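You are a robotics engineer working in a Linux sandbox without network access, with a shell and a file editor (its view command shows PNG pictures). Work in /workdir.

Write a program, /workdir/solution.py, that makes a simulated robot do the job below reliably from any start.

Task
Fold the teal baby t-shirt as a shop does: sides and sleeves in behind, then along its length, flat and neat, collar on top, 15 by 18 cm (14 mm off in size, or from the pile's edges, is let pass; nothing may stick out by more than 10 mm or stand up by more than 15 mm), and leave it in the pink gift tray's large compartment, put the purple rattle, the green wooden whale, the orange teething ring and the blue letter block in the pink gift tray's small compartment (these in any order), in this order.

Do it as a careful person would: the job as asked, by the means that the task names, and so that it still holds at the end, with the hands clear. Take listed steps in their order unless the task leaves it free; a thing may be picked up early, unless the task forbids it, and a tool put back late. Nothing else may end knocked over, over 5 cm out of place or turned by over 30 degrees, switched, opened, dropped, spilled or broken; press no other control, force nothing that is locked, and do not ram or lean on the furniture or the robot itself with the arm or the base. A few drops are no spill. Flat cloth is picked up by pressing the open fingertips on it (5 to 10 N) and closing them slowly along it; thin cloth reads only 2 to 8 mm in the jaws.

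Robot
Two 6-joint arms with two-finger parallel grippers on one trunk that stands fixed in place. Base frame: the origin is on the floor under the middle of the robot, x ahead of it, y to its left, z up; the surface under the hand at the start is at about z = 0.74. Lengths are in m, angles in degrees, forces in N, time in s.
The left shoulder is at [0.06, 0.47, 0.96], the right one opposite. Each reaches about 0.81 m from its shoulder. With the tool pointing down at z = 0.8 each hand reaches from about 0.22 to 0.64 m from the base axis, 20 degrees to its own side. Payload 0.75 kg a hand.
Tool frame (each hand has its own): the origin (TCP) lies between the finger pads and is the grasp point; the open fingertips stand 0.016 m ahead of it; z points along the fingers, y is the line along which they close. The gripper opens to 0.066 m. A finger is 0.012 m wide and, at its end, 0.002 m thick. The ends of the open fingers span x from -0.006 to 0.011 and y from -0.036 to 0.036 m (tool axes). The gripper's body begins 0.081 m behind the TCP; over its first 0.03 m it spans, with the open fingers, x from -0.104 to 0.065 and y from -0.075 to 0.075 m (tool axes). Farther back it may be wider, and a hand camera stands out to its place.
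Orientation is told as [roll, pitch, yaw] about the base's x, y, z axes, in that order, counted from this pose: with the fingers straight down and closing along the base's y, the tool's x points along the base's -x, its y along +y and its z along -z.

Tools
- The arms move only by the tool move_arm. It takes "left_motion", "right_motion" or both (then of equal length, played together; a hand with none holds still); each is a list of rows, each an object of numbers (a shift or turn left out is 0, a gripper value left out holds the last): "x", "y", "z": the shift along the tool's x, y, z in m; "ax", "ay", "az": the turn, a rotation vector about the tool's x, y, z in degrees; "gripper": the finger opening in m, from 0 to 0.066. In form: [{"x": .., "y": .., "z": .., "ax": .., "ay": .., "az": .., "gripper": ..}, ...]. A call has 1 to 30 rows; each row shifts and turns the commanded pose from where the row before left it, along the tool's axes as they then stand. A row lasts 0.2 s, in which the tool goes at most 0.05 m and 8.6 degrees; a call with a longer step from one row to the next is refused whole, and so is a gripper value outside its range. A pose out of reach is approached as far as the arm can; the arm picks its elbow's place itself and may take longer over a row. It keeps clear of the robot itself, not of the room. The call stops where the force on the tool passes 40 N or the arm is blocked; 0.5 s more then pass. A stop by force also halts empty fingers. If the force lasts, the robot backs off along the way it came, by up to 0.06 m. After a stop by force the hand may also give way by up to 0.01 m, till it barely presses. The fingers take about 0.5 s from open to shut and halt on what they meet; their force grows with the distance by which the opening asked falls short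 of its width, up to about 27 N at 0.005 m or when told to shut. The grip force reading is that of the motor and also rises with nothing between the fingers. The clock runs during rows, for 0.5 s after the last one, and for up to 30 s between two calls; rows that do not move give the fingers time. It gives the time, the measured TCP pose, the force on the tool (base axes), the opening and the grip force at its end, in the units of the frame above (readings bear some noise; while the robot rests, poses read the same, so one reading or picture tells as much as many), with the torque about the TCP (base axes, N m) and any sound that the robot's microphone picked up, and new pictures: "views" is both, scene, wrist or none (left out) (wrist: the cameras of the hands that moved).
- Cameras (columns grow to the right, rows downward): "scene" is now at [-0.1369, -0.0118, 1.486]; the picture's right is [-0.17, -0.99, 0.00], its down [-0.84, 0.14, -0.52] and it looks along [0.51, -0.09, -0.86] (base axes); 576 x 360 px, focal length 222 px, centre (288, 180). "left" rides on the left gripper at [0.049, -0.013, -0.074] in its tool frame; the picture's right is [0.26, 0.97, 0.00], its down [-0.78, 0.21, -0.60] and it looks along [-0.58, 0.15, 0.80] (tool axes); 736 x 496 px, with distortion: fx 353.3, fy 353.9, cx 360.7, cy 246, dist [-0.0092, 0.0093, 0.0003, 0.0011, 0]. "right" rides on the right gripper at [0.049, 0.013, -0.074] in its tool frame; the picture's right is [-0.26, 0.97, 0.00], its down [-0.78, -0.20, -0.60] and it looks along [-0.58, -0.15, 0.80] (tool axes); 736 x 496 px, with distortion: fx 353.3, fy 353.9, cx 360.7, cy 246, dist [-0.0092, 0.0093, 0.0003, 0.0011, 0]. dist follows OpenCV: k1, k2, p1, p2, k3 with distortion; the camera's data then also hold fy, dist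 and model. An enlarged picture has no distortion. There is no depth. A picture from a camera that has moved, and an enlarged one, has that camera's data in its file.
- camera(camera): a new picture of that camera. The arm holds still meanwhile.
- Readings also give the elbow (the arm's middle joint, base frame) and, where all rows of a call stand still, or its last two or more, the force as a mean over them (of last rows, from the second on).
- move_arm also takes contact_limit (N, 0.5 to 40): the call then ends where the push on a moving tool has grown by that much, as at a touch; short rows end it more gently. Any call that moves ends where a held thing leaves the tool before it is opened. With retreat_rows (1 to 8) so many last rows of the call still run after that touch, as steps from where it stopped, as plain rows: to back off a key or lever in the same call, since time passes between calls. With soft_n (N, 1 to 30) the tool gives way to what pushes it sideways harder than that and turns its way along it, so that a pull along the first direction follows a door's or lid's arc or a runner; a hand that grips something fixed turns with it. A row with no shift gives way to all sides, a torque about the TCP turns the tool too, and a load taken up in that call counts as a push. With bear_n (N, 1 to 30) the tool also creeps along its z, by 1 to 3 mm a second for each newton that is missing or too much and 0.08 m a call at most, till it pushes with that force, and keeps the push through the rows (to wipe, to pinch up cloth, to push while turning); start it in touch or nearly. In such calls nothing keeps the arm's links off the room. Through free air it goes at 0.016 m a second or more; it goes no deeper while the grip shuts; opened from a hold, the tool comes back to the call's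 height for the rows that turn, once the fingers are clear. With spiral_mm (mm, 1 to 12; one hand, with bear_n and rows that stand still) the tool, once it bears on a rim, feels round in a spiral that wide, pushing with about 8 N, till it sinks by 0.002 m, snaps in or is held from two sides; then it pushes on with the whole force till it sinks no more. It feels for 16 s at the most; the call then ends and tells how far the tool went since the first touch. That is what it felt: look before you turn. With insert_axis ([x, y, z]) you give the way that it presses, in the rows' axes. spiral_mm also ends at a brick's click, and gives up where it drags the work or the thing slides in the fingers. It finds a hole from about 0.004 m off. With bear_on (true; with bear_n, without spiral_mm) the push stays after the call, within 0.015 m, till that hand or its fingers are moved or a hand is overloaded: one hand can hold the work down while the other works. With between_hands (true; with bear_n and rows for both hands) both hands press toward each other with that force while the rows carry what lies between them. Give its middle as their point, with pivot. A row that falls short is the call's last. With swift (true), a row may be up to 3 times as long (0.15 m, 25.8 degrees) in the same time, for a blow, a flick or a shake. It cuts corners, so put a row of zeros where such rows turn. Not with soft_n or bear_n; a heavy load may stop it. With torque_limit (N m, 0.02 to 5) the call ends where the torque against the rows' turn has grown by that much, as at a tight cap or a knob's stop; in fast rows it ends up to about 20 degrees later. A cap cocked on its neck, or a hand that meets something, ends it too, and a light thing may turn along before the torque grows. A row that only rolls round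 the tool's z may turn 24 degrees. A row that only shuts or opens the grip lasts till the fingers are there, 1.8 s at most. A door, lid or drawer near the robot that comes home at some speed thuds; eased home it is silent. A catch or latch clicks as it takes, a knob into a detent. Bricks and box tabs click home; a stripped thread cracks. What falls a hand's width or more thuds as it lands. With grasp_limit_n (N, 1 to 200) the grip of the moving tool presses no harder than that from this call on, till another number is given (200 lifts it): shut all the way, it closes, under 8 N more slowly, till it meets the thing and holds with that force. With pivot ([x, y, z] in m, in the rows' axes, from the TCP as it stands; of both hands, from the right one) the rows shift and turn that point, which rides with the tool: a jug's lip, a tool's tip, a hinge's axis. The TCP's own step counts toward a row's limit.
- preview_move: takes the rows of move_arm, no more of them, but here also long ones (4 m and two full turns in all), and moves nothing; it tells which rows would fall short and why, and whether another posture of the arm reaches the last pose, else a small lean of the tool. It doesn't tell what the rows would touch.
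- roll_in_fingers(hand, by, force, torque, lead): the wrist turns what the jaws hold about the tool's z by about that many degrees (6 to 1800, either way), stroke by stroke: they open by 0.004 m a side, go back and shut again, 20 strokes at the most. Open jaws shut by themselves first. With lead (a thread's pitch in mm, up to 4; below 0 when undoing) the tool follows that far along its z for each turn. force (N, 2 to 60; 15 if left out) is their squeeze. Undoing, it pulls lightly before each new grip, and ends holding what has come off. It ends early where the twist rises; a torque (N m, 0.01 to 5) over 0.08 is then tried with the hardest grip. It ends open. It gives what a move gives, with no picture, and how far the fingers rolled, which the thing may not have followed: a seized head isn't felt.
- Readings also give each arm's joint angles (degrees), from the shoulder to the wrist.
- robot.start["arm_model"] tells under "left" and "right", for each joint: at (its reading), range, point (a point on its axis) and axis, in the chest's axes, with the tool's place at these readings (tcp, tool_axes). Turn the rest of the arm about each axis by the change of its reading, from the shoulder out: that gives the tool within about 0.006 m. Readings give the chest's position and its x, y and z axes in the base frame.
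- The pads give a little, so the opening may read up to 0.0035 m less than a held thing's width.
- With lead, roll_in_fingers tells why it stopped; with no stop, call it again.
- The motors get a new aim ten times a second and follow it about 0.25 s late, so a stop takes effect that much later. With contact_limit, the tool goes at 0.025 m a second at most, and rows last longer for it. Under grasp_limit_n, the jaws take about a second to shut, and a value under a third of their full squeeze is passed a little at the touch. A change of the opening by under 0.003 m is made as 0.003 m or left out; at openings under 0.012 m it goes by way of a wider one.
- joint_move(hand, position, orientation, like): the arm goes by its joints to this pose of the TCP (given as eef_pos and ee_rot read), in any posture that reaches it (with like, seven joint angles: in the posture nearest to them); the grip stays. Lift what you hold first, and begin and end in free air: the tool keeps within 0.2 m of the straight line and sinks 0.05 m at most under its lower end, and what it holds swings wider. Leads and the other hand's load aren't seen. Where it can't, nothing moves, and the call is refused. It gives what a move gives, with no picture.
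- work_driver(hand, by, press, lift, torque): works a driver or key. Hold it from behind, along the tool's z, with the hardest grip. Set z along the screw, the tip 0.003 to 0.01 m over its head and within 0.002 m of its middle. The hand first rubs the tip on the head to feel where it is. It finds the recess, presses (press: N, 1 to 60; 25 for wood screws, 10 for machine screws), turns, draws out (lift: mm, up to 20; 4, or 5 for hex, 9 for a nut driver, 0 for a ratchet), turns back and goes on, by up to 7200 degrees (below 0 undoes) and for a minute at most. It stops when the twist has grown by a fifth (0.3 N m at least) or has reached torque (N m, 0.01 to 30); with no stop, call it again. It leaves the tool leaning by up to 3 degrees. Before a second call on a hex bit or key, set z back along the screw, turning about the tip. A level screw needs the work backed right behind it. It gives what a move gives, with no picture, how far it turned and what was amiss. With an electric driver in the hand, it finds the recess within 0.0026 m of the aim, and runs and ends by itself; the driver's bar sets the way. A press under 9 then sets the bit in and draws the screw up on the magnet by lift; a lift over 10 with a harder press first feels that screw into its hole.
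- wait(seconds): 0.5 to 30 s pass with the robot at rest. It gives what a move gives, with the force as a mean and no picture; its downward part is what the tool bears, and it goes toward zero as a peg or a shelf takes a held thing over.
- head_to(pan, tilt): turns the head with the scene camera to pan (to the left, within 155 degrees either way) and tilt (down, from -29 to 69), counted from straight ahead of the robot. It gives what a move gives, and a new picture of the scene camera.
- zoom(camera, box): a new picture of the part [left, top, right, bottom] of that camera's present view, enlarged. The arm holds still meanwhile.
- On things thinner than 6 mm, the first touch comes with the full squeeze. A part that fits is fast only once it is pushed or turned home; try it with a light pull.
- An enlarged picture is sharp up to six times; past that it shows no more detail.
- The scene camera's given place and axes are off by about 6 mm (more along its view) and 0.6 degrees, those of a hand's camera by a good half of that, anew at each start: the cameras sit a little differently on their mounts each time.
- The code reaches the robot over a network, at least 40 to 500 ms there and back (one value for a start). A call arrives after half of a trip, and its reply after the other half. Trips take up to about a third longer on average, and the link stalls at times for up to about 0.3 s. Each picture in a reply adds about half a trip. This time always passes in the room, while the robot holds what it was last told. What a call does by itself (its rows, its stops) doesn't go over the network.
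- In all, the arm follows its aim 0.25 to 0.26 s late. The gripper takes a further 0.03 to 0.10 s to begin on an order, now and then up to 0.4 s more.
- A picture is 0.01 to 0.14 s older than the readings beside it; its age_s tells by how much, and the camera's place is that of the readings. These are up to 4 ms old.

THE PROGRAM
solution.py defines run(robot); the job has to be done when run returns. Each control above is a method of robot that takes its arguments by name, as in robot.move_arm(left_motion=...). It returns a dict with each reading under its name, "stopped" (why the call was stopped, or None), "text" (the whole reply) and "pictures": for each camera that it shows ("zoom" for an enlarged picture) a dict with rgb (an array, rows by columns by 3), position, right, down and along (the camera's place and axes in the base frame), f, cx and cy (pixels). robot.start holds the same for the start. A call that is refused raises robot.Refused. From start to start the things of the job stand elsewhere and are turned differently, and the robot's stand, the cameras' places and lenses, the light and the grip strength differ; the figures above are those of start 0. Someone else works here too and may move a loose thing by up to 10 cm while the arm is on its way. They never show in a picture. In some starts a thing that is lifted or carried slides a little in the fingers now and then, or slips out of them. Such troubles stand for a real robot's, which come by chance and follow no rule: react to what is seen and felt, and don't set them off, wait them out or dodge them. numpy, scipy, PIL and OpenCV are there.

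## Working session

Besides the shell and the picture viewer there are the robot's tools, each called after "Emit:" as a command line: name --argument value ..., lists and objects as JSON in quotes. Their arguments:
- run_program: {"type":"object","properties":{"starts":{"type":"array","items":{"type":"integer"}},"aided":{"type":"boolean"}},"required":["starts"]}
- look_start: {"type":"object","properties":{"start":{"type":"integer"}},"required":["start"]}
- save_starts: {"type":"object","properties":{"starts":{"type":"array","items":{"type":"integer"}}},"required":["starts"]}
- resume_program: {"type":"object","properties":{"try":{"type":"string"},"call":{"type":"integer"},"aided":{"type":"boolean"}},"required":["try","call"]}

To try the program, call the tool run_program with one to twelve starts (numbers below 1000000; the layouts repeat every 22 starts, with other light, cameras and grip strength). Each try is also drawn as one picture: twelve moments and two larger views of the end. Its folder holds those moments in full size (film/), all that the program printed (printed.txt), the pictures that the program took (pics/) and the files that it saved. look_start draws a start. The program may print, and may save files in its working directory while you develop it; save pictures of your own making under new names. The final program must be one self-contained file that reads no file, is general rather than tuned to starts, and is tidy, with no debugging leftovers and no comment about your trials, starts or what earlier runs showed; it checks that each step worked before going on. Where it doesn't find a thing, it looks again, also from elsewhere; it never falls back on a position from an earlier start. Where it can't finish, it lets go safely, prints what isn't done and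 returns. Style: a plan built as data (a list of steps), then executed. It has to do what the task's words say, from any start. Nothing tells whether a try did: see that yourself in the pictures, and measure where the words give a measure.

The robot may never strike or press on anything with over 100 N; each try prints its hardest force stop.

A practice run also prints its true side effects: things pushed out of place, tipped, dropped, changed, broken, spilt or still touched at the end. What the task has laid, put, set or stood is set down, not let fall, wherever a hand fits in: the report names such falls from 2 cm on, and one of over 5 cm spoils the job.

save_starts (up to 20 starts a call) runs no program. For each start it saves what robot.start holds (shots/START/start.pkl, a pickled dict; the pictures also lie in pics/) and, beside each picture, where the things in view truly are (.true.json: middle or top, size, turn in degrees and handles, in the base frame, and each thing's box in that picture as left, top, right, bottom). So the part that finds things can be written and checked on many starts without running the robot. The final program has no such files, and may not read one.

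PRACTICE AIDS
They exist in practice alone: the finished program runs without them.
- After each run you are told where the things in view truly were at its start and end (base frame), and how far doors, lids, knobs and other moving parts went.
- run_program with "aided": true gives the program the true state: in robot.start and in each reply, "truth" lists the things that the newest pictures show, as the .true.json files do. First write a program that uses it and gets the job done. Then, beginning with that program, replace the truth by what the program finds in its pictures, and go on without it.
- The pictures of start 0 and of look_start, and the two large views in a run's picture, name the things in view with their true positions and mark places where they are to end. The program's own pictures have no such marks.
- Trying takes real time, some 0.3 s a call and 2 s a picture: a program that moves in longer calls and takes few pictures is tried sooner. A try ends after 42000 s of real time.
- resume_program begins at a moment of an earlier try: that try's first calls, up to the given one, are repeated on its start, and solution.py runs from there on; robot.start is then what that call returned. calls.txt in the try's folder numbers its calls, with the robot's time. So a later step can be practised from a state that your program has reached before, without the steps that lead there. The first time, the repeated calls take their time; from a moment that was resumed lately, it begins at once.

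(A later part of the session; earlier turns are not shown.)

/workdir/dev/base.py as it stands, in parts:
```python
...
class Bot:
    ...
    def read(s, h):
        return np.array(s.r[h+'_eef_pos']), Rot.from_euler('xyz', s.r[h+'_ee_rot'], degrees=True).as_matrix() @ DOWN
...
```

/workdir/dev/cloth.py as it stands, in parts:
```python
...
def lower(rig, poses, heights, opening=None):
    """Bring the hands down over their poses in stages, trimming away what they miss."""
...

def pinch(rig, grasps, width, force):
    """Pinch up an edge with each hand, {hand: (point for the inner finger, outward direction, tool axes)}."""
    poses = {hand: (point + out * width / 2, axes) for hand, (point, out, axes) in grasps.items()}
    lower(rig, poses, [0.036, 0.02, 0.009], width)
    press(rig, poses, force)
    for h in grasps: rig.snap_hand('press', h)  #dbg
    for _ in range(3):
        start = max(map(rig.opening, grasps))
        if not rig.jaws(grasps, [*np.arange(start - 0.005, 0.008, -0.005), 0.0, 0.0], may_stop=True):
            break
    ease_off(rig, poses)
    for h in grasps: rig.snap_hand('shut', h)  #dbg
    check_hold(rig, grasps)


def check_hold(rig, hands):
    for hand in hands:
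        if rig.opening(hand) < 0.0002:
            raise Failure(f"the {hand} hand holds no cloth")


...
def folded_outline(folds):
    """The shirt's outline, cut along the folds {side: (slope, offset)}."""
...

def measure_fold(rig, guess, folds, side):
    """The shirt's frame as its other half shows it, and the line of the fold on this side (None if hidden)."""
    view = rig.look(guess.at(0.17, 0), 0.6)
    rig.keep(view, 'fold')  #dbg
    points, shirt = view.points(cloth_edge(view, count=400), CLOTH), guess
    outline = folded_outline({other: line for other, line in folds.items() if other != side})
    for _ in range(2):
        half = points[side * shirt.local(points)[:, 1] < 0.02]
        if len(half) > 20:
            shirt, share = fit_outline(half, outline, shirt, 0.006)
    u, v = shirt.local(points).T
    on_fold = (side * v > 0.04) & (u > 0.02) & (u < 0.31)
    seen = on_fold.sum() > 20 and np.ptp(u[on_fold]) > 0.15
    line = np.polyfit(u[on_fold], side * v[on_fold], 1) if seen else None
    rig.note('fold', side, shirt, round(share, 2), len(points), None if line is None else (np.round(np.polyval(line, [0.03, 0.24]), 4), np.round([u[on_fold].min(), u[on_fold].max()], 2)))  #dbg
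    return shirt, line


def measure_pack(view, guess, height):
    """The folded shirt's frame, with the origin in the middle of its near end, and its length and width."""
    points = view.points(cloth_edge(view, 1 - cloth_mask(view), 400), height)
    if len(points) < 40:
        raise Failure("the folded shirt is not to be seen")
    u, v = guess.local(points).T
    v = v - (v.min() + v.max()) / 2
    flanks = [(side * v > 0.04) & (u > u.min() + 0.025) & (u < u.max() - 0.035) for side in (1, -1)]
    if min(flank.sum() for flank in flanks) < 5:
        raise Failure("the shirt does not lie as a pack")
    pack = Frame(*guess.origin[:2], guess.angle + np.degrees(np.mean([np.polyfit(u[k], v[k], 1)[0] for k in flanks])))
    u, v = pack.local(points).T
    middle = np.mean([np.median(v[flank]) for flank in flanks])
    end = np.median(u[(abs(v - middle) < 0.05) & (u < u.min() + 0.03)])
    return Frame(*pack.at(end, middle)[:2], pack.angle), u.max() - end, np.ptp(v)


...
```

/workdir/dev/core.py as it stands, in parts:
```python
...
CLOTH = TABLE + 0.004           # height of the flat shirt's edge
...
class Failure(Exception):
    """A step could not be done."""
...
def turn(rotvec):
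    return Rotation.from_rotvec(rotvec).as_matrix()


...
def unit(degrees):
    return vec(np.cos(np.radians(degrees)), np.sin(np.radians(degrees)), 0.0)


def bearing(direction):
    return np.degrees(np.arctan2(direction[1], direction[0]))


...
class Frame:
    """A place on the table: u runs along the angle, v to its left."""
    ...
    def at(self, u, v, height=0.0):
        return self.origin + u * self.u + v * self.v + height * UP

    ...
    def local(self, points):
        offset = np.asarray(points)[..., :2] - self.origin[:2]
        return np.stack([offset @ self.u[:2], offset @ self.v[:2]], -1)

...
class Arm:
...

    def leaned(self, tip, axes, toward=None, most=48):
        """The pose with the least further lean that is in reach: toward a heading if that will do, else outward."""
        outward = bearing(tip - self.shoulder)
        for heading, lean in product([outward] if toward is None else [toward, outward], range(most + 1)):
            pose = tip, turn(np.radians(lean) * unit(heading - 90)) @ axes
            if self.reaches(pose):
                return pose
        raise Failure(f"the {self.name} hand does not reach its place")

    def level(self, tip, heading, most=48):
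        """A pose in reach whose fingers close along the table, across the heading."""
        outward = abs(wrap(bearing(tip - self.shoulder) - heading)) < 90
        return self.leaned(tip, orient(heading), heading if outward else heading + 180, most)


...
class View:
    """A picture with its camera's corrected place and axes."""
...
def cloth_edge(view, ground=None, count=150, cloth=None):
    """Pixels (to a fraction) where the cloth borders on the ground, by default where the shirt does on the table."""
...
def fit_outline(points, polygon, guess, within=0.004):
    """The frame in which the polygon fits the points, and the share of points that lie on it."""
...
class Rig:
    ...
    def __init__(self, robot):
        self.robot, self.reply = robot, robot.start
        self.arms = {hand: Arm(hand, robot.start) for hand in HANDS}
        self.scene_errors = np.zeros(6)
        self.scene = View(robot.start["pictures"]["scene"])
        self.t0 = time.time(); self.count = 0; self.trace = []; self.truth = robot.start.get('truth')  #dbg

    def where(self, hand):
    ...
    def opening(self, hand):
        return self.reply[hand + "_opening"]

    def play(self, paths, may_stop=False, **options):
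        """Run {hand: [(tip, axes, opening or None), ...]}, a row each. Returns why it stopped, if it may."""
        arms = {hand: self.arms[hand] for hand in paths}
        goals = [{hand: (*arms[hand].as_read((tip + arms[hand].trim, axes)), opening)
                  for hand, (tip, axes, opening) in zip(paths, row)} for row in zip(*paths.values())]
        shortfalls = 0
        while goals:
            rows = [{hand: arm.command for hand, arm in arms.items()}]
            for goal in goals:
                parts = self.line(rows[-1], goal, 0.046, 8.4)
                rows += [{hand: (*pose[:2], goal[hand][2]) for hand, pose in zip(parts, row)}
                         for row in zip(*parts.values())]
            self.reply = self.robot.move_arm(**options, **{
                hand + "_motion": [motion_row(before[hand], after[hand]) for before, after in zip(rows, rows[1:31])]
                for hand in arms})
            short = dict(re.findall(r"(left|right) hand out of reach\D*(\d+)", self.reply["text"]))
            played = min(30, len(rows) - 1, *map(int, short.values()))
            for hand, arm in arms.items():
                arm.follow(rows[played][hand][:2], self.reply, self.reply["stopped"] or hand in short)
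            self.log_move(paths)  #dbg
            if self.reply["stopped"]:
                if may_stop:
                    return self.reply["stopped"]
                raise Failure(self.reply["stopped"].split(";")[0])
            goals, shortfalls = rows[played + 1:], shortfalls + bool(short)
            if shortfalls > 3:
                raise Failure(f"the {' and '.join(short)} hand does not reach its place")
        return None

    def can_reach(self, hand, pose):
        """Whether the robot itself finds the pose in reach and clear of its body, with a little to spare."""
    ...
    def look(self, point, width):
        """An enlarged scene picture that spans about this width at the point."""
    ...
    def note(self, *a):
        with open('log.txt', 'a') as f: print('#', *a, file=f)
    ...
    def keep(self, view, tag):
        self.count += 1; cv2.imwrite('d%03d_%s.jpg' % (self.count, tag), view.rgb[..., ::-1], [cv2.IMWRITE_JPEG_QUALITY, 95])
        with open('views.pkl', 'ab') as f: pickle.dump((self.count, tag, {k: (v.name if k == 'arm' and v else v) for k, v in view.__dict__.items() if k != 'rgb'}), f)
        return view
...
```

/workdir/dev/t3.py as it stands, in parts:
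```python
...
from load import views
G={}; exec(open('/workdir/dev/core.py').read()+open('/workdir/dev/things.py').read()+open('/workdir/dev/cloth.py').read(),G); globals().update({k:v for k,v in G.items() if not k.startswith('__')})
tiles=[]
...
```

View /workdir/tmp/a.png

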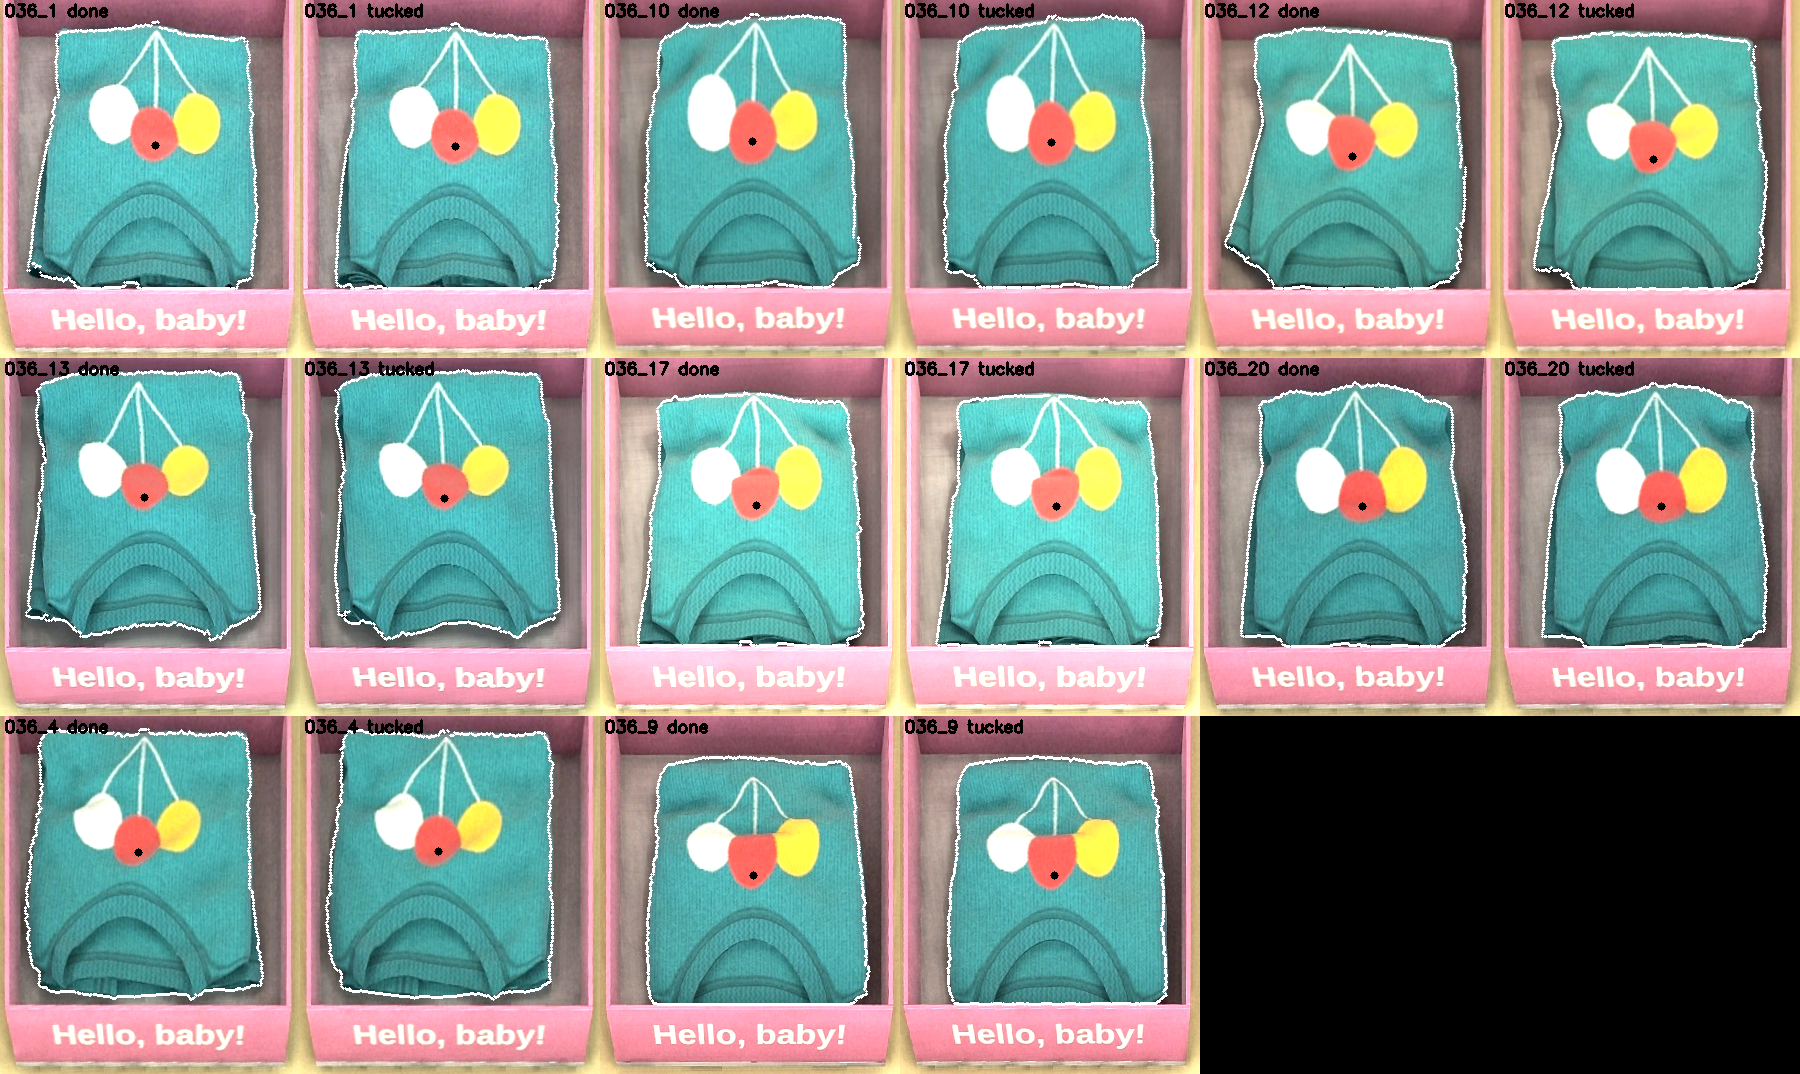

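```bash
cd /workdir && python3 - <<'F'
p='dev/core.py'; s=open(p).read()
def rep(a,b):
    global s
    assert s.count(a)==1,(s.count(a),a)
    s=s.replace(a,b)
rep('''    def leaned(self, tip, axes, toward=None, most=48):
        """The pose with the least further lean that is in reach: toward a heading if that will do, else outward."""
        outward = bearing(tip - self.shoulder)
        for heading, lean in product([outward] if toward is None else [toward, outward], range(most + 1)):
            pose = tip, turn(np.radians(lean) * unit(heading - 90)) @ axes
''','''    def leaned(self, tip, axes, toward=None, most=48, give=0.0):
        """The pose with the least further lean that is in reach: toward a heading if that will do, else outward.

        Where no lean will do, the tip may fall short by as much as give."""
        outward = bearing(tip - self.shoulder)
        headings = [outward] if toward is None else [toward, outward]
        for short, heading, lean in product(np.arange(0, give + 0.001, 0.003), headings, range(most + 1)):
            pose = tip - short * unit(outward), turn(np.radians(lean) * unit(heading - 90)) @ axes
''')
rep('''    def level(self, tip, heading, most=48):''','''    def level(self, tip, heading, most=48, give=0.0):''')
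rep('''heading if outward else heading + 180, most)''','''heading if outward else heading + 180, most, give)''')
rep('''        self.scene = View(robot.start["pictures"]["scene"])
''','''        self.scene = View(robot.start["pictures"]["scene"])
        self.trail = []     # the way that the hands have come since the jaws last moved
''')
rep('''    def play(self, paths, may_stop=False, **options):
        """Run {hand: [(tip, axes, opening or None), ...]}, a row each. Returns why it stopped, if it may."""
        arms = {hand: self.arms[hand] for hand in paths}
''','''    def holds(self, hand):
        return self.reply[hand + "_grasp_force"] > 5 and self.opening(hand) > 0.0002

    def play(self, paths, may_stop=False, **options):
        """Run {hand: [(tip, axes, opening or None), ...]}, a row each. Returns why it stopped, if it may."""
        arms = {hand: self.arms[hand] for hand in paths}
        if any(opening is not None for path in paths.values() for *_, opening in path):
            self.trail, paths_taken = [], {hand: path[-1:] for hand, path in paths.items()}
        else:
            paths_taken = paths
''')
rep('''                raise Failure(f"the {' and '.join(short)} hand does not reach its place")
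        return None
''','''                raise Failure(f"the {' and '.join(short)} hand does not reach its place")
        self.trail += [{hand: pose[:2] for hand, pose in zip(paths, row)} for row in zip(*paths_taken.values())]
        return None
''')
open(p,'w').write(s)

p='dev/things.py'; s=open(p).read()
open(p,'w').write(s)

p='dev/cloth.py'; s=open(p).read()
rep('''        if rig.opening(hand) < 0.0002:
''','''        if not rig.holds(hand):
''')
rep('''def pinch(rig, grasps, width, force):
    """Pinch up an edge with each hand, {hand: (point for the inner finger, outward direction, tool axes)}."""
    poses = {hand: (point + out * width / 2, axes) for hand, (point, out, axes) in grasps.items()}
    lower(rig, poses, [0.036, 0.02, 0.009], width)
''','''def pinch(rig, grasps, width, force, confirm):
    """Pinch up an edge with each hand, {hand: (point for the inner finger, outward direction, tool axes)}.

    Before the fingers touch, confirm() has a last look at the work."""
    poses = {hand: (point + out * width / 2, axes) for hand, (point, out, axes) in grasps.items()}
    lower(rig, poses, [0.036, 0.02, 0.009], width)
    confirm()
''')
rep('''def measure_fold(rig, guess, folds, side):''','''def follow_shirt(rig, guess, folds, beyond=-1.0):
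    """The frame of a shirt that lies close to the guess, from as much of its outline as shows beyond that u."""
    view = rig.look(guess.at(0.17, 0), 0.6)
    points = view.points(cloth_edge(view, count=400), CLOTH)
    points = points[guess.local(points)[:, 0] > beyond]
    shirt, share = fit_outline(points, folded_outline(folds), guess, 0.006) if len(points) > 20 else (guess, 1)
    rig.keep(view, 'follow'); rig.note('follow', shirt, round(share, 2), len(points), 'moved', np.round(guess.local(shirt.at(0.17, 0)) * 1000 - (170, 0)), round(shirt.angle - guess.angle, 1))  #dbg
    return shirt


def confirm_shirt(rig, shirt, folds):
    if np.linalg.norm(follow_shirt(rig, shirt, folds).at(0.17, 0) - shirt.at(0.17, 0)) > 0.01:
        raise Failure("the shirt has been moved")


def measure_fold(rig, guess, folds, side):''')
rep('''        if len(half) > 20:
            shirt, share = fit_outline(half, outline, shirt, 0.006)
''','''        if len(half) > 20:
            shirt, _ = fit_outline(half, outline, shirt, 0.006)
''')
rep('''rig.note('fold', side, shirt, round(share, 2), len''','''rig.note('fold', side, shirt, len''')
rep('''    end = np.median(u[(abs(v - middle) < 0.05) & (u < u.min() + 0.03)])
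    return Frame(*pack.at(end, middle)[:2], pack.angle), u.max() - end, np.ptp(v)
''','''    near_end = u[(abs(v - middle) < 0.05) & (u < u.min() + 0.03)]
    if not len(near_end):
        raise Failure("the shirt does not lie as a pack")
    end = np.median(near_end)
    return Frame(*pack.at(end, middle)[:2], pack.angle), u.max() - end
''')
rep('''with the origin in the middle of its near end, and its length and width."""''','''with the origin in the middle of its near end, and its length."""''')
open(p,'w').write(s)
F
grep -h "^ease_off\|^carry_ove\|^fold_leng\|^lay_in" runs/036*/log.txt | grep -o "o[0-9.]* g[0-9]*" | awk '{o=substr($1,2)+0; g=substr($2,2)+0; if (o<9) print o, g}' | sort -n | uniq -c | head -40
```

```text
      1 0.6 26
      1 1 26
      1 1.4 26
      1 1.4 27
      1 1.4 32
      3 1.4 33
      1 1.6 33
      1 1.7 26
      1 1.7 33
      1 1.8 33
      1 1.9 33
      1 1.9 5
      2 2 16
      1 2 17
      1 2 18
      1 2 26
      1 2 32
      1 2 33
      2 2.1 33
      1 2.2 26
      2 2.2 28
     15 2.2 33
      1 2.2 34
      1 2.2 5
      4 2.3 21
      2 2.3 26
      1 2.3 3
      1 2.3 32
      3 2.3 33
      1 2.3 4
      2 2.3 7
      1 2.4 26
      1 2.4 5
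      1 2.4 6
      1 2.4 7
      1 2.6 4
      2 2.7 3
      4 2.9 33
      1 2.9 4
      3 2.9 5
```

```bash
cd /workdir && grep -E "o[0-9]\.[0-9] g[0-9]( |$)" runs/036*/log.txt | cut -c1-200 | head -24; grep -h "^ease_off" runs/03[456]*/log.txt | grep -o "o[0-9.]* g[0-9]*" | awk '{o=substr($1,2)+0; g=substr($2,2)+0; if (o<12) print g}' | sort -n | uniq -c | tr '\n' ' '; grep -B3 "holds no cloth" runs/03*/log.txt | grep -v "^--" | cut -c1-200 | head -30
```

```text
runs/036_start1/log.txt:pinch     w1667 t159.1 | l [291 -52 744] e[ 4 -5 10] r[-1 -1  0] F[ 3 -8 12] o2.9 g8 | r [ 483 -161  743] e[5 4 9] r[ 2 -1  0] F[ 0 -1 14] o2.2 g33 
runs/036_start1/log.txt:ease_off  w1707 t160.5 | l [291 -47 747] e[  1   5 -15] r[2 0 0] F[-1  2 -2] o2.4 g7 | r [ 478 -165  748] e[ -6  -4 -13] r[0 2 0] F[ 0 -1 -5] o2.2 g33 
runs/036_start1/log.txt:carry_ove w1854 t165.7 | l [320  52 785] e[ 4 -2  5] r[ 0 -1  0] F[ 2 -2  3] o2.4 g6 | r [535  29 776] e[ 0 -2  1] r[ 0  1 -1] F[ -8 -12   3] o2.2 g33 
runs/036_start1/log.txt:fold_side w1901 t167.2 | l [311  58 776] e[ 4  2 -4] r[1 0 0] F[ 5 -4 -2] o2.4 g6 | r [530  38 776] e[1 0 1] r[0 1 0] F[ -9 -13   3] o2.2 g33 
runs/036_start1/log.txt:settle    w1929 t168.2 | l [308  56 776] e[ 0 -1 -4] r[1 0 0] F[ 4 -5  0] o2.4 g6 
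runs/036_start1/log.txt:fold_side w1973 t169.6 | l [309  55 768] e[ 1 -2  4] r[ 0 -1  0] F[3 0 4] o2.4 g6 | r [532  39 765] e[3 1 6] r[1 0 0] F[-1  0  2] o2.2 g33 
runs/036_start10/log.txt:pinch     w643 t113.9 | r [278  54 743] e[ 6  6 10] r[ 1 -1  0] F[ -3 -10  10] o3.1 g5 | l [450 191 744] e[ 4 -2  7] r[-1 -2  0] F[-2  2 16] o2.3 g21 
runs/036_start10/log.txt:ease_off  w675 t115.1 | r [278  51 749] e[ -1  -3 -12] r[-1  0  0] F[ 0 -4 -3] o2.3 g3 | l [446 194 751] e[ -3   3 -11] r[1 1 0] F[ 3 -1 -6] o2.3 g21 
runs/036_start10/log.txt:carry_ove w796 t119.5 | r [316 -38 783] e[2 4 9] r[0 0 0] F[1 2 3] o2.3 g4 | l [531  18 769] e[2 5 0] r[1 0 0] F[-10  12   2] o2.3 g21 
runs/036_start10/log.txt:fold_side w825 t120.5 | r [313 -39 778] e[4 2 4] r[0 0 0] F[3 4 1] o2.3 g4 | l [529  12 769] e[3 3 0] r[0 0 0] F[-11  14   2] o2.3 g21 
runs/036_start10/log.txt:settle    w847 t121.2 | l [526   9 769] e[1 0 0] r[0 0 0] F[-6  9  2] o2.3 g21 | r [308 -41 774] e[ 0 -1  0] r[ 0  0 -1] F[4 4 0] o2.3 g3 
runs/036_start10/log.txt:fold_side w879 t122.3 | r [308 -40 765] e[0 1 7] r[0 0 0] F[2 1 3] o2.3 g3 | l [528   8 758] e[ 2 -1  5] r[0 0 0] F[ 0 -1  3] o2.3 g21 
runs/036_start10/log.txt:pinch     w1600 t172.2 | l [289 -55 747] e[ 5 -6 10] r[ 0 -1  0] F[ 2 -4 11] o4.3 g6 | r [ 481 -163  744] e[5 3 9] r[ 1 -1  0] F[-4 -4 14] o5.1 g4 
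runs/036_start10/log.txt:ease_off  w1647 t173.9 | l [289 -49 748] e[  0   7 -16] r[2 0 0] F[-1  3 -2] o2.7 g3 | r [ 477 -165  751] e[ -4  -2 -11] r[-1  1 -1] F[ 4  3 -5] o2.3 g21 
runs/036_start10/log.txt:carry_ove w1766 t178.3 | l [316  51 784] e[ 3 -1  4] r[ 0 -1  0] F[ 1 -2  4] o2.7 g3 | r [534  26 776] e[ 1 -1  1] r[ 0  1 -1] F[ -9 -12   4] o2.3 g21 
runs/036_start10/log.txt:fold_side w1797 t179.4 | l [312  56 779] e[ 2  0 -1] r[0 0 0] F[ 2 -3  0] o2.7 g2 | r [531  36 777] e[1 0 2] r[0 1 0] F[ -9 -13   3] o2.3 g21 
runs/036_start10/log.txt:fold_side w1826 t180.4 | l [313  55 769] e[ 4 -1  5] r[ 0 -1  0] F[ 2 -1  3] o2.7 g3 | r [534  37 766] e[4 1 7] r[ 0  0 -1] F[1 2 4] o2.3 g21 
runs/036_start10/log.txt:pinch     w2564 t214.8 | l [312 117 751] e[ 2 -1  2] r[0 0 0] F[0 0 2] o4.3 g6 | r [289  34 749] e[0 1 1] r[0 0 0] F[0 1 1] o3.9 g21 
runs/036_start10/log.txt:ease_off  w2601 t215.8 | l [312 117 763] e[-1  0 -6] r[0 0 0] F[ 4 -5 -6] o4.3 g6 | r [286  32 756] e[ -3  -2 -11] r[-1  0  0] F[ 1  5 -7] o3.9 g20 
runs/036_start10/log.txt:fold_leng w2657 t217.8 | l [325 116 820] e[ -5   2 -10] r[1 1 0] F[ 0 -1 -6] o4.3 g6 | r [303  23 816] e[ -4  -4 -14] r[-1  1  0] F[-1  0 -5] o3.5 g21 
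runs/036_start10/log.txt:fold_leng w2866 t224.6 | l [622  47 781] e[0 0 4] r[0 0 0] F[ 3 -1  3] o3.9 g5 | r [595 -39 776] e[-5  2 -1] r[0 1 0] F[-12  -9   3] o3.9 g21 
runs/036_start10/log.txt:fold_leng w2897 t225.3 | l [628  45 770] e[0 0 4] r[0 0 0] F[ 3 -1  2] o3.9 g6 | r [602 -40 768] e[-3  2  2] r[1 1 0] F[-6 -4  4] o3.9 g21 
runs/036_start10/log.txt:pinch     w4066 t296.0 | l [288  46 754] e[1 0 2] r[0 0 0] F[0 1 3] o8.2 g6 | r [289 -43 753] e[2 2 4] r[1 0 0] F[0 0 4] o7.4 g17 
runs/036_start10/log.txt:ease_off  w4114 t297.1 | l [287  47 765] e[-1  1 -7] r[1 1 0] F[ 3 -6 -7] o7.4 g5 | r [289 -44 764] e[-1 -1 -7] r[-1  0  0] F[ 3  7 -6] o6.6 g16 
      3 3       5 4       7 5       2 6       9 7       5 8       8 9       6 10       4 11       5 12       4 13       4 14       3 15       5 16       1 17       5 18       9 20       7 21       2 23       2 24       5 25       8 26      10 27      10 28      17 29       2 30       5 31       6 32      57 33       3 34 runs/032_start9/log.txt-press     w176 t93.0 | r [279  66 746] e[ 7  7 11] r[ 1 -1  0] F[ 2  6 11] o22.4 g0 | l [454 198 745] e[ 6 -3  8] r[-1 -2  0] F[ 1  0 16] o22.7 g0 
runs/032_start9/log.txt-pinch     w206 t96.5 | r [278  66 746] e[ 6  7 11] r[ 1 -1  0] F[0 0 9] o0.0 g26 | l [452 199 744] e[ 4 -2  7] r[-1 -1  0] F[-5  3 17] o2.2 g34 
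runs/032_start9/log.txt-ease_off  w220 t98.1 | r [278  63 754] e[  0  -3 -10] r[-1  0  0] F[ 1  2 -3] o0.0 g26 | l [450 202 752] e[ -2   3 -10] r[1 1 0] F[ 4 -3 -5] o2.2 g33 
runs/032_start9/log.txt:# FAILED the right hand holds no cloth
```

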